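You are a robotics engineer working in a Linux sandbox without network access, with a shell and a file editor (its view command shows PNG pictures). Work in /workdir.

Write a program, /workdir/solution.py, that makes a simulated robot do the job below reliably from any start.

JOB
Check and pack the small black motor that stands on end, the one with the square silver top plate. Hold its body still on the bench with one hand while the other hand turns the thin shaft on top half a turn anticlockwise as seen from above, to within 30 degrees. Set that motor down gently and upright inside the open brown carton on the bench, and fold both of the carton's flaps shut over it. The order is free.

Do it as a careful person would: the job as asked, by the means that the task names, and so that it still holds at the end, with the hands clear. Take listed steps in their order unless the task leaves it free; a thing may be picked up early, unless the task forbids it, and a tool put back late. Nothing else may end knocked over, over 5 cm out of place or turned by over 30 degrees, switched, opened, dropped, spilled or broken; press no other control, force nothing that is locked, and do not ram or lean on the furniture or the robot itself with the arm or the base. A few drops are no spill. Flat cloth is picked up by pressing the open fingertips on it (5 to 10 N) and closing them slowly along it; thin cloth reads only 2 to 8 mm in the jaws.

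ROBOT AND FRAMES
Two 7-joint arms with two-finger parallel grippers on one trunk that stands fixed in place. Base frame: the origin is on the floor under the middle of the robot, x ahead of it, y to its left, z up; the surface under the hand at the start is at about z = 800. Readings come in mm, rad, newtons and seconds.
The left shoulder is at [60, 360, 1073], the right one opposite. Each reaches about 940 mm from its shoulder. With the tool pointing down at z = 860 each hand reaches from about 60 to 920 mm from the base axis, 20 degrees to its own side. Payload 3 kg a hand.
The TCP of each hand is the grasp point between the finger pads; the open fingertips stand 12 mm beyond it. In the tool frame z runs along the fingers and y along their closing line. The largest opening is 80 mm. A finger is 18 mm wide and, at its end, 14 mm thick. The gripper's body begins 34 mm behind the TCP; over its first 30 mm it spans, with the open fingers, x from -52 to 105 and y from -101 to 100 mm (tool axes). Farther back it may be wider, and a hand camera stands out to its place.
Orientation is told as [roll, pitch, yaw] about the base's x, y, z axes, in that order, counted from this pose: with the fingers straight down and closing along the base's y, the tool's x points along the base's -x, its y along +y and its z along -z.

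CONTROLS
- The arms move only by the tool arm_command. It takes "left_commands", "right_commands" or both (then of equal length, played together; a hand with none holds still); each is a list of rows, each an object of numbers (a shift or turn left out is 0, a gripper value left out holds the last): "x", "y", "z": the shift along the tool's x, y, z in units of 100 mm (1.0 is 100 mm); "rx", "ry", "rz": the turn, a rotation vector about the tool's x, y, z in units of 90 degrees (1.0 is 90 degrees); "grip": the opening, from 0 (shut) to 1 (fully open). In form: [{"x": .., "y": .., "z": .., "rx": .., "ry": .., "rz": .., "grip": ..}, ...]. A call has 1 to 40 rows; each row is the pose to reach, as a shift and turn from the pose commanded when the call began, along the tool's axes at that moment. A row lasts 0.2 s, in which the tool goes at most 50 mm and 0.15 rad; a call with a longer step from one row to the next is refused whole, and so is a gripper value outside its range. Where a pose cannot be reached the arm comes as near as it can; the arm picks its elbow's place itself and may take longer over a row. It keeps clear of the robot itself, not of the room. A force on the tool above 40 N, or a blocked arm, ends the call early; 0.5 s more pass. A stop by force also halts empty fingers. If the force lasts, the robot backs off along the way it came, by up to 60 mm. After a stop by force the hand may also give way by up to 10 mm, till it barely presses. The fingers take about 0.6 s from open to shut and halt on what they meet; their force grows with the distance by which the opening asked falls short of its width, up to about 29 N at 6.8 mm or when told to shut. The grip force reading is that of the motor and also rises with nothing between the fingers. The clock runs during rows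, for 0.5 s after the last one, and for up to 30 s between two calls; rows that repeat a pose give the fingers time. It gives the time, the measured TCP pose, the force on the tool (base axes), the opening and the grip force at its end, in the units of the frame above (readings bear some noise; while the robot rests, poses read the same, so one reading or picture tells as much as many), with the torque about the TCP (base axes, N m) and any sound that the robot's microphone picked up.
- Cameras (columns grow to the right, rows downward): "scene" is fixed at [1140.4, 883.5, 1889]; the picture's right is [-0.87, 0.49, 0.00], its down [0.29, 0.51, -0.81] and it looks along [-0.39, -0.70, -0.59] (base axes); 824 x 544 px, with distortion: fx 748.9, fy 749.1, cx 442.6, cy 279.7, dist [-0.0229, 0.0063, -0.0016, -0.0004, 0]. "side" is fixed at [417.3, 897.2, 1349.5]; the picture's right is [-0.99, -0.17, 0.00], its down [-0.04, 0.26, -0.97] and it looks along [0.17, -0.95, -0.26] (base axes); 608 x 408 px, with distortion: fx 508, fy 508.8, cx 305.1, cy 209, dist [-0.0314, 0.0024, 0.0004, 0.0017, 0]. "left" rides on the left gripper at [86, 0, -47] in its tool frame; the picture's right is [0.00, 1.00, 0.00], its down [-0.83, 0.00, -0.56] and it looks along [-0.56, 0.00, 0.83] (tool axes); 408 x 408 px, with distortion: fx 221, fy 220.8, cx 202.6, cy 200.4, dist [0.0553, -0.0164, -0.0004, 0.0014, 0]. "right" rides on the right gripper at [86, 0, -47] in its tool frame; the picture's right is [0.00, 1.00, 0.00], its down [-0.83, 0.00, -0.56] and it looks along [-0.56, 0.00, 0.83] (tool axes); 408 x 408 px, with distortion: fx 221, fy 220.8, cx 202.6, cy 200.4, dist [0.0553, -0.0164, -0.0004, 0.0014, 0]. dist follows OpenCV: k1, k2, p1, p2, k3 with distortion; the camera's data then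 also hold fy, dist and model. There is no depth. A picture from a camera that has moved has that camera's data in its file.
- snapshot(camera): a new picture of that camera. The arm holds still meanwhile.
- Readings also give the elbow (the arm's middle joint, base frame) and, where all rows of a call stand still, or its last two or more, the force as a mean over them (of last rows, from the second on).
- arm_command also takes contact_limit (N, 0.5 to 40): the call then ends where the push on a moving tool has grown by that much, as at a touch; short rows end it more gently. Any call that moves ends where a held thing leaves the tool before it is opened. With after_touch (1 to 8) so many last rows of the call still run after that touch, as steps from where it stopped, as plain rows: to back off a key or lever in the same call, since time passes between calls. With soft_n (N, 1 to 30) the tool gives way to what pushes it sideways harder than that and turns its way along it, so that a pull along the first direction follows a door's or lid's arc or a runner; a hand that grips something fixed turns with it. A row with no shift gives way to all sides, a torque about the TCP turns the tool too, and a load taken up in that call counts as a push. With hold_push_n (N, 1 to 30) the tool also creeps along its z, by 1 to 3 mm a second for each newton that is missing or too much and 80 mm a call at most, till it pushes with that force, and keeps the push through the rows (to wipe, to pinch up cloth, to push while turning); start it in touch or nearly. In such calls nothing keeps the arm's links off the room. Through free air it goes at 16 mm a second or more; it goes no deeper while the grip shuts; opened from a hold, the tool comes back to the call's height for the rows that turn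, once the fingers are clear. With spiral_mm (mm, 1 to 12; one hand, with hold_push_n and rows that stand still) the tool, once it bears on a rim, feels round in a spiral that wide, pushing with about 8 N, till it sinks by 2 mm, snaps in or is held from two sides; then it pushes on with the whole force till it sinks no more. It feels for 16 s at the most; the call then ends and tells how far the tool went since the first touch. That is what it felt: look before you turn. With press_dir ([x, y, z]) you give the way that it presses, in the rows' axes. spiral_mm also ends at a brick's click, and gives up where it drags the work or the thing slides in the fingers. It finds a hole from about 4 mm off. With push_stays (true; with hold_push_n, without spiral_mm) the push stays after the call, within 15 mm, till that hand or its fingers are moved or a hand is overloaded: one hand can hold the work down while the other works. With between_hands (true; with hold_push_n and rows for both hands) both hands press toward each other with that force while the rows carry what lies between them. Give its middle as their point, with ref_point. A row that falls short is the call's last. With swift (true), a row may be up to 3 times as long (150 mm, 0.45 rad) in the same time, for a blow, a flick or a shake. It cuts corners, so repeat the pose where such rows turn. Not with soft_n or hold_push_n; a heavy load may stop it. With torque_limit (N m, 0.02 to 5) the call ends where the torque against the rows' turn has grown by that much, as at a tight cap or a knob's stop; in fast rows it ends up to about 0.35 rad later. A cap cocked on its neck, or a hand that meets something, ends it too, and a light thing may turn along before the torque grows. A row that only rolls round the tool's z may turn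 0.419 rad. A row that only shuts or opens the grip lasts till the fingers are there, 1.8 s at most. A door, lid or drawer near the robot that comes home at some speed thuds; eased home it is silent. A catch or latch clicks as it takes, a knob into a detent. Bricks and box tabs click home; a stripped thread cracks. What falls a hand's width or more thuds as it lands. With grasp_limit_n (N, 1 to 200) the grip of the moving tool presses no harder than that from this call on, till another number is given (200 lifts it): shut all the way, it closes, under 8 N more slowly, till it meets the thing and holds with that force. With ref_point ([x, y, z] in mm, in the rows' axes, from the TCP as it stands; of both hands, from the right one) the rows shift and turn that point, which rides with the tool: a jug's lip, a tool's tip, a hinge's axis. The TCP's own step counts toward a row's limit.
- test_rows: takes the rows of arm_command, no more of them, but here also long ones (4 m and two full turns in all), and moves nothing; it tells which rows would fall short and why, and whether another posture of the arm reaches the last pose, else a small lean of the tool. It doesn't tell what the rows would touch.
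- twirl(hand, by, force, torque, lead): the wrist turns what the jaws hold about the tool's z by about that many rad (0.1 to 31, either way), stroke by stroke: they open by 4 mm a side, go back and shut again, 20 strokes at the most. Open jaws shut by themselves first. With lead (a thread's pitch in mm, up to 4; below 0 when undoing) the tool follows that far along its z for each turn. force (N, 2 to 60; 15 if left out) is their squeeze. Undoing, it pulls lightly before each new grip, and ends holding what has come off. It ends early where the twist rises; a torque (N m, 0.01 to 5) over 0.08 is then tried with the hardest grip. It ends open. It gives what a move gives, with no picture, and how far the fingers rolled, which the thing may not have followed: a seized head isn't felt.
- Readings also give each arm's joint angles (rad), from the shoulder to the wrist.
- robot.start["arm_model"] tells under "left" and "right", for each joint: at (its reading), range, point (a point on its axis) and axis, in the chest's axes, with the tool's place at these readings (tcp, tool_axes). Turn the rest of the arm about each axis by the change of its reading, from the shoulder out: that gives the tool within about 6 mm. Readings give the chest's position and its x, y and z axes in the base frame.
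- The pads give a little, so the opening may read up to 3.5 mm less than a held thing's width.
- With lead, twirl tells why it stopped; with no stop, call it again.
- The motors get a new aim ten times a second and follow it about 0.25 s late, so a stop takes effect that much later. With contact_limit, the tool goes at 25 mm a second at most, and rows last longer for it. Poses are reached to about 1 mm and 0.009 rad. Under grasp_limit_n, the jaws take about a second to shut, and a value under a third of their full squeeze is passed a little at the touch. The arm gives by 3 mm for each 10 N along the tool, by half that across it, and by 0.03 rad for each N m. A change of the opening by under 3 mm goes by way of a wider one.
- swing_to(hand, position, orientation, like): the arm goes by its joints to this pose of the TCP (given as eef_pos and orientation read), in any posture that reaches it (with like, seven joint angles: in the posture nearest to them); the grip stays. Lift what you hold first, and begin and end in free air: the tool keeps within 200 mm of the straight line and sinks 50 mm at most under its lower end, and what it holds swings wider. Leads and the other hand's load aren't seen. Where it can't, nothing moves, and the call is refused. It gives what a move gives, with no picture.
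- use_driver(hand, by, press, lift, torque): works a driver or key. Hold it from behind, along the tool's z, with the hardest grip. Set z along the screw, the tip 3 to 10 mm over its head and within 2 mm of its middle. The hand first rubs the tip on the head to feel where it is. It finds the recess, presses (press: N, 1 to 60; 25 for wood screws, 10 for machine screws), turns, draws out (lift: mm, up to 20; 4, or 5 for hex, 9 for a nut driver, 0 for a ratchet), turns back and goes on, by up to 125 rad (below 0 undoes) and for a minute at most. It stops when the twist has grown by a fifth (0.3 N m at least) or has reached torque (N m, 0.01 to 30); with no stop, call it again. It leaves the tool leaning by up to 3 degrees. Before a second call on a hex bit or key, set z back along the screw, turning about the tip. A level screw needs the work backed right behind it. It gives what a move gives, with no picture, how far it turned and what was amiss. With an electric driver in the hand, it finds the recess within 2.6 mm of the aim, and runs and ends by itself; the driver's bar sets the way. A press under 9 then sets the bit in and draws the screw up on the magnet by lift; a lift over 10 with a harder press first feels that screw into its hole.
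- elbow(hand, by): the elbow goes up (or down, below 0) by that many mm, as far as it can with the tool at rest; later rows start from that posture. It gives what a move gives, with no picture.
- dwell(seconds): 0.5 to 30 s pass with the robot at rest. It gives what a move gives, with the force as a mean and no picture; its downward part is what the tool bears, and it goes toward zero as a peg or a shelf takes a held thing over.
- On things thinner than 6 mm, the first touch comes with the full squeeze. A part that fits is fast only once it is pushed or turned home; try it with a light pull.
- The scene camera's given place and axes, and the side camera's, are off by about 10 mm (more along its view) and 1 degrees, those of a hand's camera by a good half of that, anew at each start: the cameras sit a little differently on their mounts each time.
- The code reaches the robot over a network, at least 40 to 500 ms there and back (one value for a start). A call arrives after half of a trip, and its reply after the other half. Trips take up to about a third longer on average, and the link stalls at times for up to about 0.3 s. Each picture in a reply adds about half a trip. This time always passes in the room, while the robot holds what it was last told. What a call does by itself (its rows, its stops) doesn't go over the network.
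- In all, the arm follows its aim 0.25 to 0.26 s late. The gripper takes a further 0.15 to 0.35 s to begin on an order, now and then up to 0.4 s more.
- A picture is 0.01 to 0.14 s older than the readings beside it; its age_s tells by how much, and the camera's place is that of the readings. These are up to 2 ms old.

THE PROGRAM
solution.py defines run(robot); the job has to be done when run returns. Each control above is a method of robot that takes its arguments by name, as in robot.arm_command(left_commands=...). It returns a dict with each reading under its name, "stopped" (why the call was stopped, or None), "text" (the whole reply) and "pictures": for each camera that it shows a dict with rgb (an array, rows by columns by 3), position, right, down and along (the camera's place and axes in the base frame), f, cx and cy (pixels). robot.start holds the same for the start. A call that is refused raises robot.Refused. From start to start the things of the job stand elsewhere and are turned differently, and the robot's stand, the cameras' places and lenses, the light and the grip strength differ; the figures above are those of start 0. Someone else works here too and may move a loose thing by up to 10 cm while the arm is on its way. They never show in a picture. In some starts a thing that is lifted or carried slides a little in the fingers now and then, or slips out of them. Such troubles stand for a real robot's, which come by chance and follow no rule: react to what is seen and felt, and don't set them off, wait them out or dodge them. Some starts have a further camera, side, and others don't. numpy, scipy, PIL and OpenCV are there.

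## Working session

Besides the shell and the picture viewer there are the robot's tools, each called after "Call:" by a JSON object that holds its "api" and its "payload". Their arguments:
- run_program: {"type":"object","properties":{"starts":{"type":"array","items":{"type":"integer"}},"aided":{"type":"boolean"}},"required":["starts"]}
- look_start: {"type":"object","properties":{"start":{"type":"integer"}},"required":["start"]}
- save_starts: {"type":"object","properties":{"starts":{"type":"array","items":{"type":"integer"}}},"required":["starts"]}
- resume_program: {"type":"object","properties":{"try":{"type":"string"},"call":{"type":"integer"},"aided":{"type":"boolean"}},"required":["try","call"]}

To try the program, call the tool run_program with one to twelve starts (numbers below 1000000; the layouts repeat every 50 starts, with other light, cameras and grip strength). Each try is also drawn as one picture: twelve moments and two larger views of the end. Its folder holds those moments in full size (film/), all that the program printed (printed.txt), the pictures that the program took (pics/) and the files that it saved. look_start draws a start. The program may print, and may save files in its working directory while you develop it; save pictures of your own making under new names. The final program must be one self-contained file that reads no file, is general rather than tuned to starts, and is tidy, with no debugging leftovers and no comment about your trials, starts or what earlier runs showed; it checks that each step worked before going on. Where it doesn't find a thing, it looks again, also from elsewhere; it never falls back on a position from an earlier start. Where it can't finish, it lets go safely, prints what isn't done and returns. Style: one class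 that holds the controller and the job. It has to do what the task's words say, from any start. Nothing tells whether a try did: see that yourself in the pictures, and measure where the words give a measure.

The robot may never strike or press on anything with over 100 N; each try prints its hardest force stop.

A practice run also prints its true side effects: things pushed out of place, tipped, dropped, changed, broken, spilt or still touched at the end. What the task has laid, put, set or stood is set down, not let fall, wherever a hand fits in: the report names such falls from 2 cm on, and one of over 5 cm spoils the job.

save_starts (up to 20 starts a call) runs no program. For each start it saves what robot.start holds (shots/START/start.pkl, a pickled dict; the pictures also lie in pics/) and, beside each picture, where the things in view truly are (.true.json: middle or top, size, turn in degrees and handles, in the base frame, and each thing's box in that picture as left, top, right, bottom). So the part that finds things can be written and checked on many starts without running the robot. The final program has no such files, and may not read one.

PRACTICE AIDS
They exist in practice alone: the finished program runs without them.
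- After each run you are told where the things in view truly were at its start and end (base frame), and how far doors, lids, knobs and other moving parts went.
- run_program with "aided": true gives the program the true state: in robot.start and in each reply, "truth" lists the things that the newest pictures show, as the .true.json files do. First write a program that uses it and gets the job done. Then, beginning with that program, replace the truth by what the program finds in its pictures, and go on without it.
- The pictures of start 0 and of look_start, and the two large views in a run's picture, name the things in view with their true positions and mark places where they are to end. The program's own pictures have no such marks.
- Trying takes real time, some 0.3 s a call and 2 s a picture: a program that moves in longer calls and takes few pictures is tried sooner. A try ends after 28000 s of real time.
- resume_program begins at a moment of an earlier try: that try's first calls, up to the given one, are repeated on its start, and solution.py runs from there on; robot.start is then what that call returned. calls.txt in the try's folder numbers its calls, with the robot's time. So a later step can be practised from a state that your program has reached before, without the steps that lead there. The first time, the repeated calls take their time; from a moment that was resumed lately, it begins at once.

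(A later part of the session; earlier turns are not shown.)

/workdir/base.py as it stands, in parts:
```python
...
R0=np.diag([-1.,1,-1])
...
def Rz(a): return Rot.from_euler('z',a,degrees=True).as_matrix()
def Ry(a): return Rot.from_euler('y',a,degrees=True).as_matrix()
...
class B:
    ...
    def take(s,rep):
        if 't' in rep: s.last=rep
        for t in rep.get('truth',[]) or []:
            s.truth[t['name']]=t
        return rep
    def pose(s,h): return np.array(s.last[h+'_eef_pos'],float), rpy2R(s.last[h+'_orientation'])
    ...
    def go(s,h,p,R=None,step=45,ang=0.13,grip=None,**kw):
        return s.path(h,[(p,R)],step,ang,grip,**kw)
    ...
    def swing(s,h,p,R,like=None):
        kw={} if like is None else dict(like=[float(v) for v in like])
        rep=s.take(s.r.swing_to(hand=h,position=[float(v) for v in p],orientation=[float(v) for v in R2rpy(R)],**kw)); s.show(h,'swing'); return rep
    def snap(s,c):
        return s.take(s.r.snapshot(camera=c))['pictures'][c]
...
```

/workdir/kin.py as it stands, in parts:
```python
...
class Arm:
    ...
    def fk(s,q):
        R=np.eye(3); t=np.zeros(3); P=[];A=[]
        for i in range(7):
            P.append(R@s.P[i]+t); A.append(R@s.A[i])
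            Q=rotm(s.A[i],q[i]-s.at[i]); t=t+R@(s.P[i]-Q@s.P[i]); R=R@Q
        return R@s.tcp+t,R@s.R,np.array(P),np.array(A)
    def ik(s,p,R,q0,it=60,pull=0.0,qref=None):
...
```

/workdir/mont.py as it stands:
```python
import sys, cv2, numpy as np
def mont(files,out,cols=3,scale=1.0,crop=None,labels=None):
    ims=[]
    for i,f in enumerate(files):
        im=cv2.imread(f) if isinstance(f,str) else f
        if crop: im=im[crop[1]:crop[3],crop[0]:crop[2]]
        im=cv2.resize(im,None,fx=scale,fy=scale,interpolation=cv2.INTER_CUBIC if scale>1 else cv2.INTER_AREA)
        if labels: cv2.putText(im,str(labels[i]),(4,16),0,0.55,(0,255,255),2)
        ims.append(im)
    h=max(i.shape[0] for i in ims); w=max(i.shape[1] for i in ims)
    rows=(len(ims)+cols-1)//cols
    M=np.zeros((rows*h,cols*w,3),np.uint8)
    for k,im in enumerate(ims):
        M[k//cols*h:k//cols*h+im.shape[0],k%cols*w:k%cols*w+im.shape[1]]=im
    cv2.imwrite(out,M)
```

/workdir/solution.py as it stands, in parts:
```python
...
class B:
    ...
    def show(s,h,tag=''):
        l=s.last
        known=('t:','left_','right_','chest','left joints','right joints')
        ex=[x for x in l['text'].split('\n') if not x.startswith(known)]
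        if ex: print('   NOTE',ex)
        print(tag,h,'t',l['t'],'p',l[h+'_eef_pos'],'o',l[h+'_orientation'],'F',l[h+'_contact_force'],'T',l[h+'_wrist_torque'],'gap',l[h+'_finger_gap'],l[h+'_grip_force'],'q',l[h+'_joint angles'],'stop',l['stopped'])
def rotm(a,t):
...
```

Call:
{"api": "run_program", "payload": {"starts": [5], "aided": true}}

```text
start 5: the program ran to its end; ended at 39 s after 28 calls; force stops 0; side effects: none; picture: runs/008_start5/film.png
truly, at the start (base frame, mm): black motor middle [434.0, -291.0, 862.0], turned 7.0 degrees; black motor shaft middle [434.0, -291.0, 940.0], turned to 0.0 degrees (shut 0.0, open 360.0); open carton top [770.0, 30.0, 804.0], turned 78.0 degrees; open carton back flap middle [587.0, 69.0, 1066.0], turned to 120.1 degrees (shut 0.0, open 190.0); open carton front flap middle [905.0, 1.0, 1075.0], turned to 80.0 degrees (shut 0.0, open 190.0); brake motor middle [441.0, 154.0, 849.0], turned 180.0 degrees
truly, at the end (base frame, mm): black motor middle [436.0, -289.0, 862.0], turned 7.0 degrees; black motor shaft middle [436.0, -289.0, 940.0], turned to 0.0 degrees (shut 0.0, open 360.0); open carton top [770.0, 30.0, 804.0], turned 78.0 degrees; open carton back flap middle [587.0, 69.0, 1066.0], turned to 120.1 degrees (shut 0.0, open 190.0); open carton front flap middle [905.0, 1.0, 1075.0], turned to 80.0 degrees (shut 0.0, open 190.0); brake motor middle [441.0, -470.0, 849.0], turned -180.0 degrees; brake motor middle [623.0, -288.0, 849.0], turned -1.0 degrees; brake motor middle [630.0, -396.0, 849.0], turned -3.0 degrees; brake motor middle [625.0, -504.0, 849.0], turned 1.0 degrees; brake motor middle [442.0, -574.0, 849.0], turned -179.0 degrees; brake motor middle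 [440.0, 258.0, 849.0], turned 178.0 degrees; brake motor middle [437.0, 362.0, 849.0], turned 180.0 degrees; brake motor middle [441.0, 154.0, 849.0], turned 180.0 degrees; brake motor middle [622.0, -612.0, 849.0], turned 0.0 degrees; brake motor middle [439.0, -678.0, 849.0], turned -178.0 degrees; brake motor middle [437.0, 466.0, 849.0], turned -180.0 degrees
truly, parts that move: black motor shaft turns from 0 (shut) to 360 (open) degrees: 0 at the start, 0 to 0 on the way, 0 at the end; open carton back flap turns from 0 (shut) to 190 (open) degrees: 120.1 at the start, 120.1 to 120.1 on the way, 120.1 at the end; open carton front flap turns from 0 (shut) to 190 (open) degrees: 80 at the start, 80 to 80 on the way, 80 at the end
, 0.4, 0.9]
left_mean force: [-0.13, -0.02, -0.09]
left_wrist_torque: [0.0, -0.05, -0.01]
left_finger_gap: 79.9
left_grip_force: 0.0
left_joint angles: [2.55, -1.721, -0.466, 1.997, -1.094, 2.62, -3.639]
left_elbow: [350.2, 507.3, 1095.7]
right_eef_pos: [433.8, -291.3, 944.3]
right_orientation: [0.0, 0.002, 0.125]
right_contact_force: [-0.4, 0.2, -11.2]
right_mean force: [0.2, -0.02, -11.58]
right_wrist_torque: [0.02, 0.02, 0.01]
right_finger_gap: 66.1
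right_grip_force: 28.4
right_joint angles: [0.016, -0.297, 0.178, 2.758, 0.084, 0.679, -0.003]
right_elbow: [43.6, -345.3, 1402.0]
chest position: [0.2, -0.2, 1073.0]
chest axes: [[1.0, 0.0, -0.0002], [0.0, 1.0, 0.0001], [0.0002, -0.0001, 1.0]]
{'name': 'black motor', 'centre': [434.0, -291.0, 883.0], 'size': [66.0, 66.0, 125.0], 'yaw': 7.0, 'tilt': 1, 'foot_top_z': [820.0, 946.0]}
go right t 33.0 p [433.4, -292.3, 1051.7] o [0.0, 0.002, 0.125] F [0.3, 0.2, -11.7] T [-0.03, 0.0, -0.05] gap 66.1 27.7 q [0.023, -0.503, 0.15, 2.62, 0.084, 1.023, -0.016] stop None
{'name': 'black motor', 'centre': [434.0, -292.0, 991.0], 'size': [66.0, 66.0, 125.0], 'yaw': 7.0, 'tilt': 0, 'foot_top_z': [928.0, 1053.0]}
go right t 34.3 p [432.8, -290.4, 930.3] o [0.0, -0.005, 0.117] F [0.9, 0.0, -10.7] T [-0.05, 0.0, 0.0] gap 66.1 27.7 q [0.019, -0.265, 0.18, 2.775, 0.079, 0.623, 0.01] stop None
   NOTE ["stopped in row 8 (right hand): the force on the tool changed by as much as was asked; the commanded pose now lies on the row's line, as far along as the tool got"]
go right t 36.4 p [435.6, -290.2, 924.5] o [0.0, -0.001, 0.117] F [0.1, 0.0, -11.3] T [-0.06, -0.03, 0.04] gap 66.0 28.1 q [0.016, -0.239, 0.182, 2.77, 0.073, 0.606, 0.014] stop stopped in row 8 (right hand): the force on the tool changed by as much as was asked; the commanded pose now lies on the row's line, as far along as the tool got
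{'name': 'black motor', 'centre': [436.0, -290.0, 863.0], 'size': [66.0, 66.0, 125.0], 'yaw': 7.0, 'tilt': 0, 'foot_top_z': [800.0, 926.0]}
grip right t 37.8 p [435.7, -290.1, 924.6] o [0.0, -0.002, 0.126] F [0.5, 0.2, 0.2] T [-0.01, 0.02, 0.0] gap 80.0 0.0 q [0.017, -0.239, 0.18, 2.768, 0.073, 0.606, 0.005] stop None
go right t 38.9 p [434.3, -290.7, 1048.9] o [0.002, 0.002, 0.118] F [0.0, 0.9, -0.3] T [0.02, 0.0, 0.04] gap 80.0 0.0 q [0.028, -0.496, 0.147, 2.621, 0.086, 1.016, -0.005] stop None
{'name': 'black motor', 'centre': [436.0, -289.0, 862.0], 'size': [66.0, 66.0, 125.0], 'yaw': 7.0, 'tilt': 0, 'foot_top_z': [800.0, 925.0]}
```

```bash
cd /workdir; D=$(ls -d runs/* | tail -1); grep -v '^left_\|^chest' $D/printed.txt | cut -c1-200 | sed -n 9,24p; python3 -c "
from mont import *
import glob
F=sorted(glob.glob('$D/pics/*.png')); F=[f for f in F if '000_' not in f]
mont(F[:6],'v/a.png',3,1.3)
"
```

```text
go left t 17.6 p [417.5, 261.7, 1243.2] o [-0.002, 0.002, 1.052] F [-0.1, 0.7, 0.0] T [-0.02, 0.02, 0.03] gap 79.9 0.0 q [2.55, -1.723, -0.464, 1.998, -1.094, 2.62, -3.639] stop None
go right t 20.7 p [435.1, -291.8, 1147.9] o [0.002, 0.002, 0.122] F [1.0, -0.3, 0.1] T [0.01, -0.01, 0.01] gap 80.0 0.0 q [0.009, -0.567, 0.141, 2.417, 0.08, 1.29, -0.016] stop None
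go right t 22.3 p [431.9, -291.7, 949.6] o [0.0, 0.004, 0.125] F [-0.6, 0.0, 0.2] T [-0.02, 0.03, -0.03] gap 80.0 0.1 q [0.014, -0.316, 0.178, 2.758, 0.087, 0.7, -0.009] stop None
   NOTE ["stopped in row 17 (right hand): the force on the tool changed by as much as was asked; the commanded pose now lies on the row's line, as far along as the tool got"]
go right t 26.2 p [436.2, -290.6, 917.9] o [0.002, 0.0, 0.125] F [0.3, 0.5, -0.2] T [0.02, -0.01, 0.03] gap 80.0 0.0 q [0.009, -0.216, 0.187, 2.77, 0.073, 0.588, 0.003] stop stopped in row 17 (right h
go right t 27.0 p [433.5, -291.4, 923.6] o [-0.007, -0.003, 0.117] F [-1.0, -0.1, -0.7] T [-0.02, 0.01, -0.02] gap 80.0 0.0 q [0.007, -0.244, 0.19, 2.779, 0.068, 0.602, 0.017] stop None
grip right t 28.9 p [433.5, -291.2, 923.7] o [-0.007, -0.003, 0.117] F [-0.8, 0.2, 1.1] T [-0.01, 0.05, -0.04] gap 66.1 27.8 q [0.007, -0.244, 0.19, 2.777, 0.068, 0.602, 0.021] stop None
go right t 30.1 p [433.6, -291.4, 944.0] o [0.0, 0.002, 0.125] F [-0.1, 0.6, -11.7] T [0.01, -0.01, 0.0] gap 66.1 28.3 q [0.016, -0.297, 0.178, 2.758, 0.084, 0.681, -0.003] stop None
t: 31.6
right_eef_pos: [433.8, -291.3, 944.3]
right_orientation: [0.0, 0.002, 0.125]
right_contact_force: [-0.4, 0.2, -11.2]
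right_mean force: [0.2, -0.02, -11.58]
right_wrist_torque: [0.02, 0.02, 0.01]
right_finger_gap: 66.1
right_grip_force: 28.4
```

View /workdir/v/a.png

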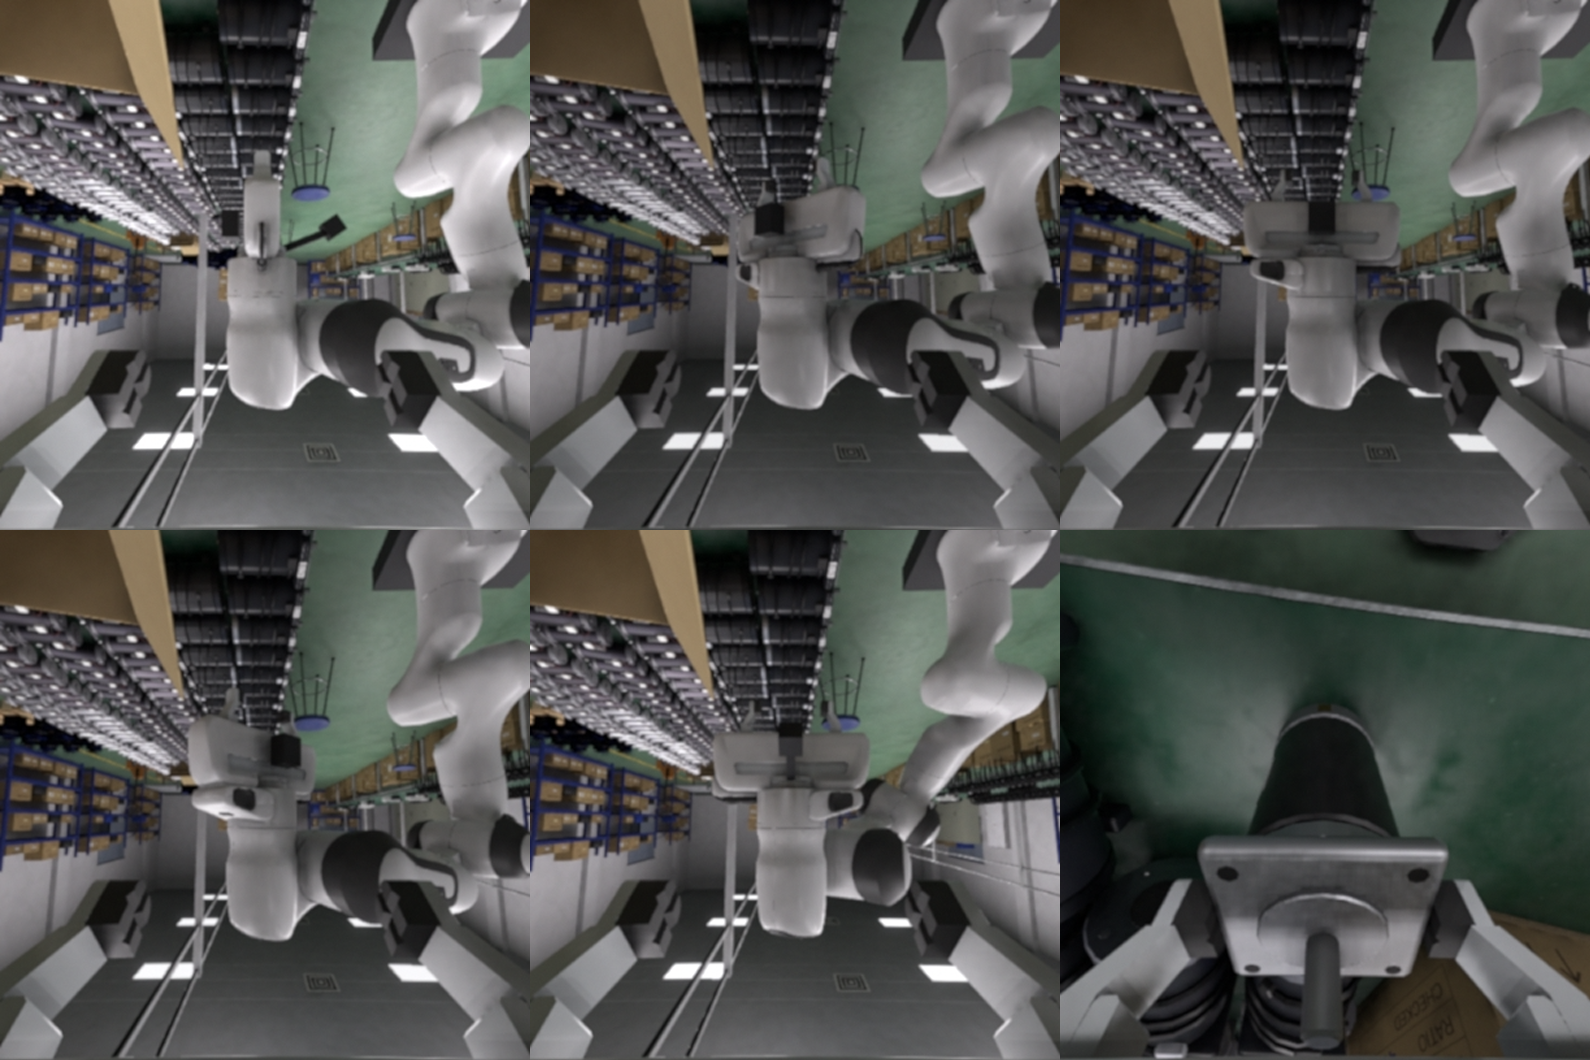

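```bash
cd /workdir; cat > geo.py <<'E'
from kin import *
import itertools
UP=np.array([0,0,1.])
def hand_spheres(g):
    s=[(0,k*(g/2+7),3,10) for k in (-1,1)]+[(0,k*(g/2+12),-22,13) for k in (-1,1)]
    s+=[(0,y,-56,23) for y in np.linspace(-81,81,7)]+[(0,y,-85,28) for y in np.linspace(-76,76,5)]
    s+=[(-38,0,-53,22),(88,0,-52,21),(55,0,-75,12),(0,0,-130,48),(0,65,-118,27),(0,0,-190,50),(0,0,-240,52)]
    return np.array(s,float)
def spheres(arm,q,g=80):
    t,R,P,A=arm.fk(q); H=hand_spheres(g)
    W=P[4]; f=A[4]*np.sign(A[4]@(W-P[3])); s=A[5]
    out=[np.r_[P[3]+k*A[3],58] for k in (-55,55)]
    for u,v,r in [(330,0,58),(275,0,58),(220,0,52),(180,50,45),(140,80,42),(100,87,42),(55,92,42),(0,85,55),(0,40,52),(0,0,50)]:
        out.append(np.r_[W-u*f+v*s,r])
    return np.vstack([np.c_[H[:,:3]@R.T+t,H[:,3]],out])
def carton_dist(pts,C,yaw,back=120,front=80):
    a=np.array([np.cos(np.radians(yaw)),np.sin(np.radians(yaw)),0]); n=np.array([a[1],-a[0],0])
    d=pts-np.r_[C,800]; N=d@n; Aa=d@a; Z=d[:,2]
    def rect(u,v,w,lu,lv): return np.sqrt(np.maximum(np.abs(u)-lu,0)**2+np.maximum(np.abs(v)-lv,0)**2+w**2)
    D=[rect(Aa,Z-100,np.abs(N)-146,210,100)-4,rect(N,Z-100,np.abs(Aa)-206,150,100)-4]
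    for sg,th in ((1,back),(-1,front)):
        c,s=np.cos(np.radians(th)),np.sin(np.radians(th)); u=sg*N+150; z=Z-202
        D.append(rect(Aa,u*c+z*s-74,-u*s+z*c,210,74)-2)
    return np.min(D,0)
def follow(arm,q,poses):
    out=[]
    for p,R in poses:
        q,ok=arm.ik(p,R,q,it=25)
        if not ok: return None
        out.append(q)
    return out
if __name__=='__main__':
    st=pickle.load(open('shots/0/start.pkl','rb')); Rr=Arm(st,'right')
    a=np.array([np.cos(np.radians(78)),np.sin(np.radians(78)),0]); n=np.array([a[1],-a[0],0])
    q0=np.array([0.1,-0.3,0.1,2.2,0,1.2,0.2])
    for C in [(820,80),(770,30),(670,130),(720,-20)]:
        res=[]
        for tau,phi,aa,nn in itertools.product((0,12,22),(0,45,90),(-125,-95,-65,0),(-50,-20,20,60)):
            R=Rz(-12+phi)@Ry(-tau)@R0
            p=np.r_[C,0]+aa*a+nn*n
            q,ok=Rr.ik(np.array([480,-250,1200.]),R,q0)
            qs=follow(Rr,q,[(p*[1,1,0]+[0,0,z],R) for z in (1150,1070,1000,927)]) if ok else None
            if qs is None: continue
            cl=[ (lambda S:(carton_dist(S[:,:3],C,78)-S[:,3]))(spheres(Rr,q)) for q in qs]
            cl=np.array(cl); res.append((round(cl.min()),tau,phi,aa,nn,int(cl.min(0).argmin()),qs[-1].round(2).tolist(),round(qs[0][3],2)))
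        res.sort(reverse=True); print(C)
        for r in res[:6]: print('  ',r)
        print('   tau0',[r for r in res if r[1]==0][:1]); print('   tau12',[r for r in res if r[1]==12][:1])
E
time python3 geo.py
```

```text
(820, 80)
   (-12, 22, 90, -65, -50, 10, [0.53, 0.84, -0.1, 1.24, 0.5, 0.87, -1.18], np.float64(0.81))
   (-12, 12, 90, -95, -50, 10, [0.47, 0.82, -0.03, 1.24, 0.23, 0.96, -1.04], np.float64(0.64))
   (-12, 12, 90, -125, -50, 10, [0.45, 0.75, -0.05, 1.36, 0.25, 0.92, -1.09], np.float64(0.93))
   (-14, 22, 90, -125, -20, 18, [0.48, 0.81, -0.16, 1.3, 0.56, 0.89, -1.3], np.float64(0.91))
   (-14, 22, 90, -125, -50, 18, [0.5, 0.71, -0.13, 1.46, 0.56, 0.82, -1.31], np.float64(1.15))
   (-15, 22, 90, -95, -20, 17, [0.5, 0.87, -0.15, 1.19, 0.54, 0.92, -1.24], np.float64(0.66))
   tau0 []
   tau12 [(-12, 12, 90, -95, -50, 10, [0.47, 0.82, -0.03, 1.24, 0.23, 0.96, -1.04], np.float64(0.64))]
(770, 30)
   (15, 22, 90, 0, -20, 30, [0.54, 0.83, -0.09, 1.27, 0.49, 0.85, -1.17], np.float64(0.85))
   (15, 22, 90, -65, -20, 17, [0.5, 0.69, -0.13, 1.5, 0.56, 0.8, -1.3], np.float64(1.2))
   (14, 12, 90, -65, -20, 31, [0.45, 0.73, -0.04, 1.4, 0.25, 0.9, -1.08], np.float64(1.0))
   (7, 0, 45, -95, -20, 31, [0.31, 0.74, 0.16, 1.36, -0.12, 1.06, -0.09], np.float64(0.84))
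   (3, 0, 0, -95, -20, 4, [0.23, 0.75, 0.27, 1.35, -0.21, 1.06, 0.74], np.float64(0.84))
   (2, 12, 45, -95, 20, 30, [0.31, 0.74, 0.1, 1.42, -0.04, 0.79, -0.18], np.float64(1.03))
   tau0 [(7, 0, 45, -95, -20, 31, [0.31, 0.74, 0.16, 1.36, -0.12, 1.06, -0.09], np.float64(0.84))]
   tau12 [(14, 12, 90, -65, -20, 31, [0.45, 0.73, -0.04, 1.4, 0.25, 0.9, -1.08], np.float64(1.0))]
(670, 130)
   (33, 0, 0, -65, 20, 4, [0.35, 0.81, 0.37, 1.27, -0.3, 1.11, 0.95], np.float64(0.61))
   (21, 0, 45, -65, 20, 11, [0.42, 0.8, 0.26, 1.27, -0.21, 1.1, 0.13], np.float64(0.61))
   (21, 0, 45, -95, 20, 11, [0.39, 0.71, 0.25, 1.42, -0.19, 1.04, 0.09], np.float64(0.96))
   (17, 12, 0, -65, 60, 16, [0.32, 0.84, 0.4, 1.27, -0.53, 0.98, 1.06], np.float64(0.78))
   (17, 0, 45, -65, -20, 31, [0.42, 0.7, 0.29, 1.45, -0.22, 1.03, 0.18], np.float64(1.01))
   (17, 0, 45, -95, -20, 32, [0.39, 0.62, 0.27, 1.57, -0.19, 0.97, 0.15], np.float64(1.19))
   tau0 [(33, 0, 0, -65, 20, 4, [0.35, 0.81, 0.37, 1.27, -0.3, 1.11, 0.95], np.float64(0.61))]
   tau12 [(17, 12, 0, -65, 60, 16, [0.32, 0.84, 0.4, 1.27, -0.53, 0.98, 1.06], np.float64(0.78))]
(720, -20)
   (33, 0, 0, -65, 20, 4, [0.2, 0.69, 0.24, 1.45, -0.18, 1.02, 0.69], np.float64(1.02))
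   (21, 0, 45, -65, 20, 11, [0.28, 0.68, 0.14, 1.45, -0.1, 1.01, -0.13], np.float64(1.02))
   (21, 0, 45, -95, 20, 11, [0.26, 0.62, 0.12, 1.55, -0.08, 0.98, -0.18], np.float64(1.15))
   (18, 22, 90, 0, -20, 10, [0.53, 0.6, -0.09, 1.65, 0.54, 0.72, -1.29], np.float64(1.38))
   (18, 12, 90, -65, -20, 10, [0.43, 0.52, -0.05, 1.75, 0.28, 0.77, -1.16], np.float64(1.45))
   (17, 12, 90, 0, -20, 31, [0.47, 0.63, -0.01, 1.56, 0.23, 0.83, -1.04], np.float64(1.22))
   tau0 [(33, 0, 0, -65, 20, 4, [0.2, 0.69, 0.24, 1.45, -0.18, 1.02, 0.69], np.float64(1.02))]
   tau12 [(18, 12, 90, -65, -20, 10, [0.43, 0.52, -0.05, 1.75, 0.28, 0.77, -1.16], np.float64(1.45))]
real	0m4.011s
user	0m4.029s
sys	0m0.072s
```

```bash
cd /workdir; cat > geo2.py <<'E'
from geo import *
import sys
st=pickle.load(open('shots/0/start.pkl','rb')); Rr=Arm(st,'right')
a=np.array([np.cos(np.radians(78)),np.sin(np.radians(78)),0]); n=np.array([a[1],-a[0],0])
def ev(C,x):
    tau,phi,aa,nn,da,dn,q3=x
    R=Rz(-12+phi)@Ry(-tau)@R0
    p=np.r_[C,0]+aa*a+nn*n
    q0=np.array([0.35-q3*0.7,0.7,q3,1.4,-q3*.7,1.0,np.clip(0.6-np.radians(phi),-3.5,2)])
    qs=follow(Rr,q0,[(p+[0,0,z]+(da*a+dn*n)*(z-927)/223,R) for z in (927,965,1000,1070,1150)])
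    if qs is None: return -99,None
    cl=[]
    for q in qs:
        S=spheres(Rr,q); t=Rr.fk(q)[0]; S=np.vstack([S,np.r_[t-[0,0,5],47],np.r_[t-[0,0,100],40]])
        cl.append(carton_dist(S[:,:3],C,78)-S[:,3])
    cl=np.array(cl)
    return cl.min()-100*max(0,0.75-min(q[3] for q in qs)),(qs[0].round(2),qs[-1].round(2),np.argsort(cl.min(0))[:4])
rng=np.random.default_rng(0)
for C in [(820,80),(770,80)]:
  for phi0 in (0,45,90,180,225,270):
    mu=np.array([10 if phi0<150 else -10,phi0,-90,-10,0,0,0.]); sg=np.array([12,20,40,30,20,20,.5]); best=(-99,)
    for g in range(12):
        X=mu+sg*rng.standard_normal((50,7)); X[:,0]=X[:,0].clip(-30,30); r=[ev(C,x) for x in X]; f=np.array([k[0] for k in r]); o=np.argsort(-f)[:10]
        if f[o[0]]>best[0]: best=(round(f[o[0]],1),X[o[0]].round(1).tolist(),r[o[0]][1])
        mu=X[o].mean(0); sg=0.6*sg+0.5*X[o].std(0)
    print(C,phi0,best,flush=True)
E
time python3 geo2.py
```

```text
(820, 80) 0 (np.float64(463.5), [30.0, 52.5, -723.5, 56.5, -20.4, -96.2, 1.1], (array([-1.37,  1.08,  1.15,  1.64, -0.62,  0.79, -0.91]), array([-1.82,  0.79,  1.6 ,  1.79, -0.39,  1.08, -0.91]), array([10, 32, 35, 15])))
(820, 80) 45 (np.float64(12.6), [22.4, 114.2, -73.1, -21.3, 21.9, -93.4, -0.0], (array([ 0.32,  1.09,  0.16,  0.77,  0.26,  1.22, -1.47]), array([ 0.38,  0.67,  0.18,  0.96,  0.26,  1.41, -1.3 ]), array([36, 29, 17, 30])))
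(820, 80) 90 (np.float64(408.3), [26.8, 72.5, -665.3, -30.7, -51.3, -30.1, 1.5], (array([-1.58,  1.19,  1.38,  1.91, -0.85,  0.99, -0.99]), array([-1.74,  1.02,  1.73,  1.72, -0.6 ,  1.38, -1.04]), array([35, 36, 16, 10])))
(820, 80) 180 (np.float64(275.6), [-20.1, 172.9, -592.5, 28.2, 2.9, -73.0, 2.5], (array([-1.34,  1.31,  1.47,  1.86, -1.62,  1.18, -2.24]), array([-1.53,  1.11,  1.9 ,  1.92, -1.28,  1.45, -2.3 ]), array([11,  4,  5, 12])))
(820, 80) 225 (np.float64(2.0), [-11.7, 251.8, -132.4, 9.7, 12.4, -99.9, 1.0], (array([-0.09,  1.1 ,  0.84,  1.06, -0.68,  1.09, -3.56]), array([-0.21,  0.7 ,  1.04,  1.24, -0.53,  1.32, -3.45]), array([16, 15, 10, 31])))
(820, 80) 270 (np.float64(124.2), [-23.1, 229.3, -400.9, 5.0, 21.2, -5.4, 2.6], (array([-1.1 ,  1.35,  1.45,  1.84, -1.41,  1.  , -3.08]), array([-1.05,  1.14,  1.75,  1.64, -1.13,  1.3 , -3.13]), array([17,  4, 36, 35])))
(770, 80) 0 (np.float64(35.6), [-19.9, -64.2, -75.7, -10.8, -11.4, -46.8, 0.7], (array([-0.03,  1.01,  0.75,  1.16, -0.31,  1.07,  1.88]), array([-0.09,  0.71,  0.87,  1.11, -0.2 ,  1.39,  1.96]), array([30,  4, 11, 29])))
(770, 80) 45 (np.float64(35.6), [22.3, 132.6, -54.4, -32.5, -43.0, -46.2, -0.0], (array([ 0.35,  0.95,  0.16,  1.02,  0.27,  1.23, -1.75]), array([ 0.31,  0.57,  0.18,  1.1 ,  0.29,  1.52, -1.66]), array([10, 28, 29, 17])))
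(770, 80) 90 (np.float64(34.7), [30.0, 110.0, -35.5, -6.6, -20.4, -45.4, -0.1], (array([ 0.33,  0.95,  0.18,  1.07,  0.42,  1.02, -1.49]), array([ 0.32,  0.6 ,  0.18,  1.11,  0.41,  1.29, -1.34]), array([11, 28, 22, 10])))
(770, 80) 180 (np.float64(20.8), [13.1, 152.3, -60.7, -25.4, -21.2, -64.1, 0.4], (array([ 0.27,  1.07,  0.44,  0.82, -0.17,  1.38, -1.9 ]), array([ 0.22,  0.71,  0.51,  0.9 , -0.1 ,  1.66, -1.82]), array([29, 28, 30, 36])))
(770, 80) 225 (np.float64(24.4), [-6.3, 251.7, -109.5, 10.5, -13.2, -57.5, 1.7], (array([-0.21,  1.19,  1.15,  1.17, -1.02,  1.26, -3.36]), array([-0.28,  0.89,  1.35,  1.16, -0.85,  1.56, -3.34]), array([30, 31, 16, 15])))
(770, 80) 270 (np.float64(26.5), [-10.4, 257.5, -106.7, 15.2, 32.3, -47.4, 1.8], (array([-0.24,  1.21,  1.18,  1.2 , -1.03,  1.2 , -3.47]), array([-0.08,  0.99,  1.3 ,  0.91, -0.89,  1.56, -3.48]), array([31, 10, 16, 15])))
real	0m42.914s
user	0m43.075s
sys	0m0.032s
```

```bash
cd /workdir; cat base.py > solution.py; sed -n '/^def rotm/,/^if __name__/p' kin.py | head -n -1 >> solution.py; cat >> solution.py <<'E'
def run(robot):
    b=B(robot); A=Arm(robot.start,'right'); views=[]
    b.go('left',[330,450,1330],R0)
    def shot():
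        b.take(robot.dwell(seconds=0.5))
        pic=b.snap('right'); views.append(dict(pic=pic,pose=b.pose('right'),truth=dict(b.truth)))
    R=Rz(180)@Ry(34)@R0
    p=np.array([400,-250,1330.])
    q,ok=A.ik(p,R,[0.2,-0.6,0,2.0,0,1.0,-2.9]); print(q,ok)
    b.swing('right',p,R,q); shot()
    b.go('right',[690,-40,1370],Rz(20)@R); shot()
    m=np.array(b.truth['black motor']['centre'])
    for yaw in (180,90,0):
        b.go('right',[m[0],m[1],1195],Rz(yaw)@R0); shot()
    pickle.dump(views,open('views.pkl','wb'))
E
```

```text
(no output)
```

Call:
{"api": "run_program", "payload": {"starts": [4,19], "aided": true}}

```text
start 4: the program ran to its end; ended at 33 s after 16 calls; force stops 0; side effects: none; picture: runs/009_start4/film.png
truly, at the start (base frame, mm): black motor middle [487.0, -221.0, 862.0], turned 134.0 degrees; black motor shaft middle [487.0, -221.0, 940.0], turned to 0.0 degrees (shut 0.0, open 360.0); open carton top [820.0, 80.0, 804.0], turned 78.0 degrees; open carton back flap middle [637.0, 119.0, 1066.0], turned to 120.1 degrees (shut 0.0, open 190.0); open carton front flap middle [955.0, 51.0, 1075.0], turned to 80.0 degrees (shut 0.0, open 190.0)
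truly, at the end (base frame, mm): black motor middle [487.0, -221.0, 862.0], turned 134.0 degrees; black motor shaft middle [487.0, -221.0, 940.0], turned to 0.0 degrees (shut 0.0, open 360.0); open carton top [820.0, 80.0, 804.0], turned 78.0 degrees; open carton back flap middle [637.0, 119.0, 1066.0], turned to 120.1 degrees (shut 0.0, open 190.0); open carton front flap middle [955.0, 51.0, 1075.0], turned to 80.0 degrees (shut 0.0, open 190.0); brake motor middle [673.0, -238.0, 849.0], turned -1.0 degrees; brake motor middle [491.0, -420.0, 849.0], turned -180.0 degrees; brake motor middle [680.0, -346.0, 849.0], turned -3.0 degrees
truly, parts that move: black motor shaft turns from 0 (shut) to 360 (open) degrees: 0 at the start, 0 to 0 on the way, 0 at the end; open carton back flap turns from 0 (shut) to 190 (open) degrees: 120.1 at the start, 120.1 to 120.1 on the way, 120.1 at the end; open carton front flap turns from 0 (shut) to 190 (open) degrees: 80 at the start, 80 to 80 on the way, 80 at the end
go left t 2.2 p [331.0, 450.1, 1328.5] o [-0.003, 0.0, -0.002] F [0.2, 0.6, -0.2] T [0.02, 0.02, 0.01] gap 79.7 0.1 q [0.112, -0.78, -0.227, 2.063, -0.161, 1.841, -0.094] stop None
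[ 0.19474191 -0.92061318  0.125883    2.37218832 -0.07350392  1.11677712
 -2.82818824] True
swing right t 7.8 p [399.6, -250.2, 1330.4] o [-0.003, 0.593, 3.14] F [-0.8, -0.6, -0.2] T [-0.02, -0.01, 0.01] gap 79.9 0.0 q [0.237, -0.918, 0.101, 2.372, -0.106, 1.121, -2.8] stop None
go right t 13.7 p [690.3, -40.1, 1369.4] o [0.007, 0.597, -2.789] F [0.1, 0.2, 0.0] T [-0.03, 0.06, -0.02] gap 79.9 0.0 q [0.342, 0.213, 0.176, 1.241, -0.143, 1.101, -2.962] stop None
go right t 19.1 p [486.4, -219.5, 1195.8] o [-0.002, -0.004, -3.14] F [0.1, -0.3, 0.6] T [-0.02, -0.02, -0.02] gap 79.9 0.0 q [0.239, -0.351, 0.066, 2.121, 0.026, 1.375, -2.847] stop None
go right t 24.9 p [487.5, -221.9, 1194.8] o [-0.003, 0.0, 1.569] F [-0.2, 0.1, 1.1] T [0.0, 0.01, 0.01] gap 79.9 0.0 q [0.002, -0.368, 0.264, 2.126, 0.096, 1.37, -1.34] stop None
go right t 30.6 p [487.2, -221.2, 1194.3] o [0.0, 0.002, -0.003] F [0.6, -0.3, 0.3] T [-0.01, 0.02, 0.0] gap 79.9 0.1 q [-0.255, -0.403, 0.475, 2.121, 0.183, 1.386, 0.157] stop None

start 19: the program ran to its end; ended at 28 s after 16 calls; force stops 0; side effects: none; picture: runs/009_start19/film.png
truly, at the start (base frame, mm): black motor middle [505.0, -159.0, 862.0], turned -114.0 degrees; black motor shaft middle [505.0, -159.0, 940.0], turned to 0.0 degrees (shut 0.0, open 360.0); open carton top [770.0, 30.0, 804.0], turned 78.0 degrees; open carton back flap middle [587.0, 69.0, 1066.0], turned to 120.1 degrees (shut 0.0, open 190.0); open carton front flap middle [905.0, 1.0, 1075.0], turned to 80.0 degrees (shut 0.0, open 190.0)
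truly, at the end (base frame, mm): black motor middle [505.0, -159.0, 862.0], turned -114.0 degrees; black motor shaft middle [505.0, -159.0, 940.0], turned to 0.0 degrees (shut 0.0, open 360.0); open carton top [770.0, 30.0, 804.0], turned 78.0 degrees; open carton back flap middle [587.0, 69.0, 1066.0], turned to 120.1 degrees (shut 0.0, open 190.0); open carton front flap middle [905.0, 1.0, 1075.0], turned to 80.0 degrees (shut 0.0, open 190.0); brake motor middle [623.0, -288.0, 849.0], turned -1.0 degrees; brake motor middle [630.0, -396.0, 849.0], turned -3.0 degrees
truly, parts that move: black motor shaft turns from 0 (shut) to 360 (open) degrees: 0 at the start, 0 to 0 on the way, 0 at the end; open carton back flap turns from 0 (shut) to 190 (open) degrees: 120.1 at the start, 120.1 to 120.1 on the way, 120.1 at the end; open carton front flap turns from 0 (shut) to 190 (open) degrees: 80 at the start, 80 to 80 on the way, 80 at the end
go left t 2.0 p [330.0, 447.9, 1329.2] o [-0.004, -0.002, -0.002] F [-1.0, -1.0, 0.6] T [0.03, -0.06, 0.02] gap 80.0 0.0 q [0.04, -0.773, -0.187, 2.066, -0.131, 1.838, -0.131] stop None
[ 0.1945965  -0.9205564   0.12620525  2.37232834 -0.07367283  1.11667985
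 -2.82788852] True
swing right t 7.2 p [400.1, -249.8, 1329.6] o [0.006, 0.595, -3.135] F [0.2, -0.3, -0.1] T [-0.01, -0.02, -0.01] gap 79.9 0.1 q [0.246, -0.916, 0.098, 2.374, -0.119, 1.117, -2.796] stop None
go right t 11.3 p [695.0, -41.7, 1369.2] o [-0.005, 0.592, -2.798] F [0.4, -0.4, -1.8] T [-0.01, -0.04, 0.01] gap 79.9 0.1 q [0.33, 0.23, 0.185, 1.216, -0.136, 1.114, -2.965] stop None
go right t 15.7 p [499.3, -155.1, 1192.4] o [-0.004, -0.004, 3.142] F [0.5, 0.1, -0.9] T [0.04, 0.02, 0.0] gap 79.9 0.1 q [0.278, -0.244, 0.14, 2.025, 0.038, 1.361, -2.737] stop None
go right t 21.3 p [505.9, -161.1, 1198.0] o [-0.004, 0.004, 1.574] F [0.4, -0.4, -0.4] T [0.01, 0.02, -0.04] gap 79.9 0.0 q [0.131, -0.243, 0.258, 2.002, 0.058, 1.374, -1.204] stop None
go right t 26.1 p [505.4, -159.5, 1194.9] o [0.002, 0.002, -0.009] F [0.0, 0.2, -0.5] T [0.0, -0.01, -0.05] gap 79.9 0.0 q [-0.016, -0.251, 0.387, 2.005, 0.098, 1.372, 0.351] stop None
```

```bash
cd /workdir; ls -d runs/*|tail -2; ls $(ls -d runs/*|tail -1); python3 -c "
from mont import *
import glob
F=[f for D in sorted(glob.glob('runs/*'))[-2:] for f in sorted(glob.glob(D+'/pics/*.png'))]; F=[f for f in F if '000_' not in f]
mont(F,'v/a.png',5,0.85)
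"
```

```text
runs/009_start19
runs/009_start4
calls.txt
film
film.png
pics
printed.txt
solution.py
views.pkl
```

View /workdir/v/a.png

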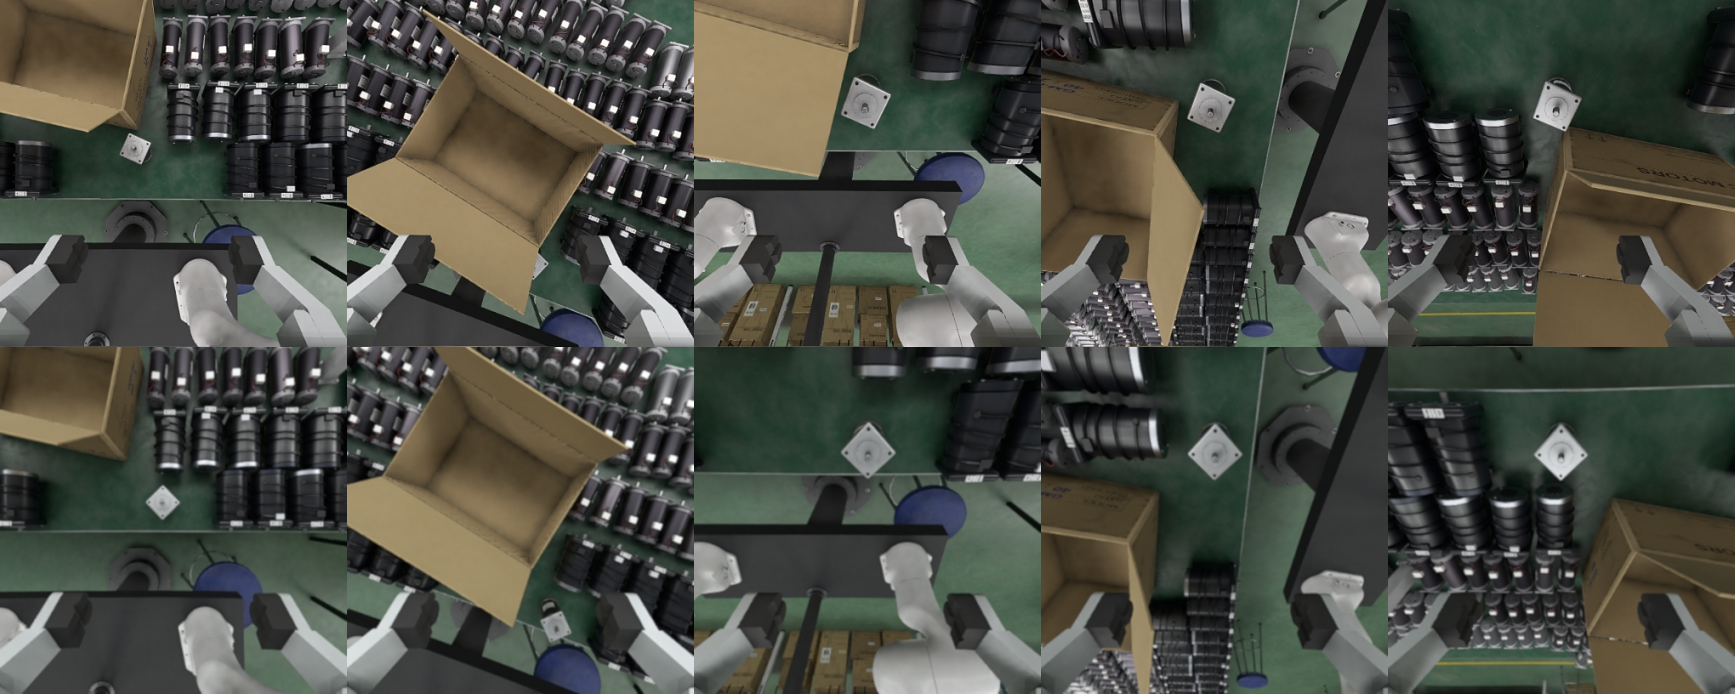

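```bash
cd /workdir; sed -i "s/^        print(tag,h,'t'/        if 0: print(tag,h,'t'/; s/; print(q,ok)//; s/Rz(20)@R)/Rz(0)@R)/" solution.py; grep -n "if 0" solution.py | cut -c1-60
```

```text
51:        if 0: print(tag,h,'t',l['t'],'p',l[h+'_eef_pos'],
```

Call:
{"api": "run_program", "payload": {"starts": [66,83,88,89,50], "aided": true}}

```text
start 66: the program ran to its end; ended at 30 s after 16 calls; force stops 0; side effects: none; picture: runs/010_start66/film.png
truly, at the start (base frame, mm): black motor middle [439.0, -370.0, 862.0], turned 90.0 degrees; black motor shaft middle [439.0, -370.0, 940.0], turned to 0.0 degrees (shut 0.0, open 360.0); open carton top [770.0, 30.0, 804.0], turned 78.0 degrees; open carton back flap middle [587.0, 69.0, 1066.0], turned to 120.1 degrees (shut 0.0, open 190.0); open carton front flap middle [905.0, 1.0, 1075.0], turned to 80.0 degrees (shut 0.0, open 190.0)
truly, at the end (base frame, mm): black motor middle [439.0, -370.0, 862.0], turned 90.0 degrees; black motor shaft middle [439.0, -370.0, 940.0], turned to 0.0 degrees (shut 0.0, open 360.0); open carton top [770.0, 30.0, 804.0], turned 78.0 degrees; open carton back flap middle [587.0, 69.0, 1066.0], turned to 120.1 degrees (shut 0.0, open 190.0); open carton front flap middle [905.0, 1.0, 1075.0], turned to 80.0 degrees (shut 0.0, open 190.0); brake motor middle [441.0, -470.0, 849.0], turned -180.0 degrees; brake motor middle [630.0, -396.0, 849.0], turned -3.0 degrees; brake motor middle [623.0, -288.0, 849.0], turned -1.0 degrees; brake motor middle [442.0, -574.0, 849.0], turned -179.0 degrees; brake motor middle [625.0, -504.0, 849.0], turned 1.0 degrees
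truly, parts that move: black motor shaft turns from 0 (shut) to 360 (open) degrees: 0 at the start, 0 to 0 on the way, 0 at the end; open carton back flap turns from 0 (shut) to 190 (open) degrees: 120.1 at the start, 120.1 to 120.1 on the way, 120.1 at the end; open carton front flap turns from 0 (shut) to 190 (open) degrees: 80 at the start, 80 to 80 on the way, 80 at the end

start 83: the program ran to its end; ended at 31 s after 16 calls; force stops 0; side effects: none; picture: runs/010_start83/film.png
truly, at the start (base frame, mm): black motor middle [447.0, -397.0, 862.0], turned 35.0 degrees; black motor shaft middle [447.0, -397.0, 940.0], turned to 0.0 degrees (shut 0.0, open 360.0); open carton top [820.0, -20.0, 804.0], turned 78.0 degrees; open carton back flap middle [637.0, 19.0, 1066.0], turned to 120.1 degrees (shut 0.0, open 190.0); open carton front flap middle [955.0, -49.0, 1075.0], turned to 80.0 degrees (shut 0.0, open 190.0)
truly, at the end (base frame, mm): black motor middle [447.0, -397.0, 862.0], turned 35.0 degrees; black motor shaft middle [447.0, -397.0, 940.0], turned to 0.0 degrees (shut 0.0, open 360.0); open carton top [820.0, -20.0, 804.0], turned 78.0 degrees; open carton back flap middle [637.0, 19.0, 1066.0], turned to 120.1 degrees (shut 0.0, open 190.0); open carton front flap middle [955.0, -49.0, 1075.0], turned to 80.0 degrees (shut 0.0, open 190.0); brake motor middle [491.0, -520.0, 849.0], turned -180.0 degrees; brake motor middle [673.0, -338.0, 849.0], turned -1.0 degrees; brake motor middle [680.0, -446.0, 849.0], turned -3.0 degrees; brake motor middle [492.0, -624.0, 849.0], turned -179.0 degrees; brake motor middle [675.0, -554.0, 849.0], turned 1.0 degrees
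truly, parts that move: black motor shaft turns from 0 (shut) to 360 (open) degrees: 0 at the start, 0 to 0 on the way, 0 at the end; open carton back flap turns from 0 (shut) to 190 (open) degrees: 120.1 at the start, 120.1 to 120.1 on the way, 120.1 at the end; open carton front flap turns from 0 (shut) to 190 (open) degrees: 80 at the start, 80 to 80 on the way, 80 at the end

start 88: the program ran to its end; ended at 29 s after 16 calls; force stops 0; side effects: none; picture: runs/010_start88/film.png
truly, at the start (base frame, mm): black motor middle [374.0, -130.0, 862.0], turned 63.0 degrees; black motor shaft middle [374.0, -130.0, 940.0], turned to 0.0 degrees (shut 0.0, open 360.0); open carton top [670.0, 130.0, 804.0], turned 78.0 degrees; open carton back flap middle [487.0, 169.0, 1066.0], turned to 120.1 degrees (shut 0.0, open 190.0); open carton front flap middle [805.0, 101.0, 1075.0], turned to 80.0 degrees (shut 0.0, open 190.0)
truly, at the end (base frame, mm): black motor middle [374.0, -130.0, 862.0], turned 63.0 degrees; black motor shaft middle [374.0, -130.0, 940.0], turned to 0.0 degrees (shut 0.0, open 360.0); open carton top [670.0, 130.0, 804.0], turned 78.0 degrees; open carton back flap middle [487.0, 169.0, 1066.0], turned to 120.1 degrees (shut 0.0, open 190.0); open carton front flap middle [805.0, 101.0, 1075.0], turned to 80.0 degrees (shut 0.0, open 190.0); brake motor middle [523.0, -188.0, 849.0], turned -1.0 degrees; brake motor middle [530.0, -296.0, 849.0], turned -3.0 degrees; brake motor middle [341.0, -370.0, 849.0], turned -180.0 degrees
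truly, parts that move: black motor shaft turns from 0 (shut) to 360 (open) degrees: 0 at the start, 0 to 0 on the way, 0 at the end; open carton back flap turns from 0 (shut) to 190 (open) degrees: 120.1 at the start, 120.1 to 120.1 on the way, 120.1 at the end; open carton front flap turns from 0 (shut) to 190 (open) degrees: 80 at the start, 80 to 80 on the way, 80 at the end

start 89: the program ran to its end; ended at 26 s after 16 calls; force stops 0; side effects: none; picture: runs/010_start89/film.png
truly, at the start (base frame, mm): black motor middle [335.0, -179.0, 862.0], turned -162.0 degrees; black motor shaft middle [335.0, -179.0, 940.0], turned to 0.0 degrees (shut 0.0, open 360.0); open carton top [720.0, 30.0, 804.0], turned 78.0 degrees; open carton back flap middle [537.0, 69.0, 1066.0], turned to 120.1 degrees (shut 0.0, open 190.0); open carton front flap middle [855.0, 1.0, 1075.0], turned to 80.0 degrees (shut 0.0, open 190.0)
truly, at the end (base frame, mm): black motor middle [335.0, -179.0, 862.0], turned -162.0 degrees; black motor shaft middle [335.0, -179.0, 940.0], turned to 0.0 degrees (shut 0.0, open 360.0); open carton top [720.0, 30.0, 804.0], turned 78.0 degrees; open carton back flap middle [537.0, 69.0, 1066.0], turned to 120.1 degrees (shut 0.0, open 190.0); open carton front flap middle [855.0, 1.0, 1075.0], turned to 80.0 degrees (shut 0.0, open 190.0); brake motor middle [573.0, -288.0, 849.0], turned -1.0 degrees
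truly, parts that move: black motor shaft turns from 0 (shut) to 360 (open) degrees: 0 at the start, 0 to 0 on the way, 0 at the end; open carton back flap turns from 0 (shut) to 190 (open) degrees: 120.1 at the start, 120.1 to 120.1 on the way, 120.1 at the end; open carton front flap turns from 0 (shut) to 190 (open) degrees: 80 at the start, 80 to 80 on the way, 80 at the end

start 50: the program ran to its end; ended at 32 s after 16 calls; force stops 0; side effects: none; picture: runs/010_start50/film.png
truly, at the start (base frame, mm): black motor middle [472.0, -313.0, 862.0], turned -4.0 degrees; black motor shaft middle [472.0, -313.0, 940.0], turned to 0.0 degrees (shut 0.0, open 360.0); open carton top [770.0, 30.0, 804.0], turned 78.0 degrees; open carton back flap middle [587.0, 69.0, 1066.0], turned to 120.1 degrees (shut 0.0, open 190.0); open carton front flap middle [905.0, 1.0, 1075.0], turned to 80.0 degrees (shut 0.0, open 190.0)
truly, at the end (base frame, mm): black motor middle [472.0, -313.0, 862.0], turned -4.0 degrees; black motor shaft middle [472.0, -313.0, 940.0], turned to 0.0 degrees (shut 0.0, open 360.0); open carton top [770.0, 30.0, 804.0], turned 78.0 degrees; open carton back flap middle [587.0, 69.0, 1066.0], turned to 120.1 degrees (shut 0.0, open 190.0); open carton front flap middle [905.0, 1.0, 1075.0], turned to 80.0 degrees (shut 0.0, open 190.0); brake motor middle [623.0, -288.0, 849.0], turned -1.0 degrees; brake motor middle [441.0, -470.0, 849.0], turned -180.0 degrees; brake motor middle [630.0, -396.0, 849.0], turned -3.0 degrees; brake motor middle [625.0, -504.0, 849.0], turned 1.0 degrees; brake motor middle [442.0, -574.0, 849.0], turned -179.0 degrees
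truly, parts that move: black motor shaft turns from 0 (shut) to 360 (open) degrees: 0 at the start, 0 to 0 on the way, 0 at the end; open carton back flap turns from 0 (shut) to 190 (open) degrees: 120.1 at the start, 120.1 to 120.1 on the way, 120.1 at the end; open carton front flap turns from 0 (shut) to 190 (open) degrees: 80 at the start, 80 to 80 on the way, 80 at the end
```

```bash
cd /workdir; python3 -c "
from mont import *
import glob
F=[f for D in sorted(glob.glob('runs/010*')) for f in sorted(glob.glob(D+'/pics/*.png'))]; F=[f for f in F if '000_' not in f]
mont(F,'v/a.png',5,0.7)
"
```

```text
(no output)
```

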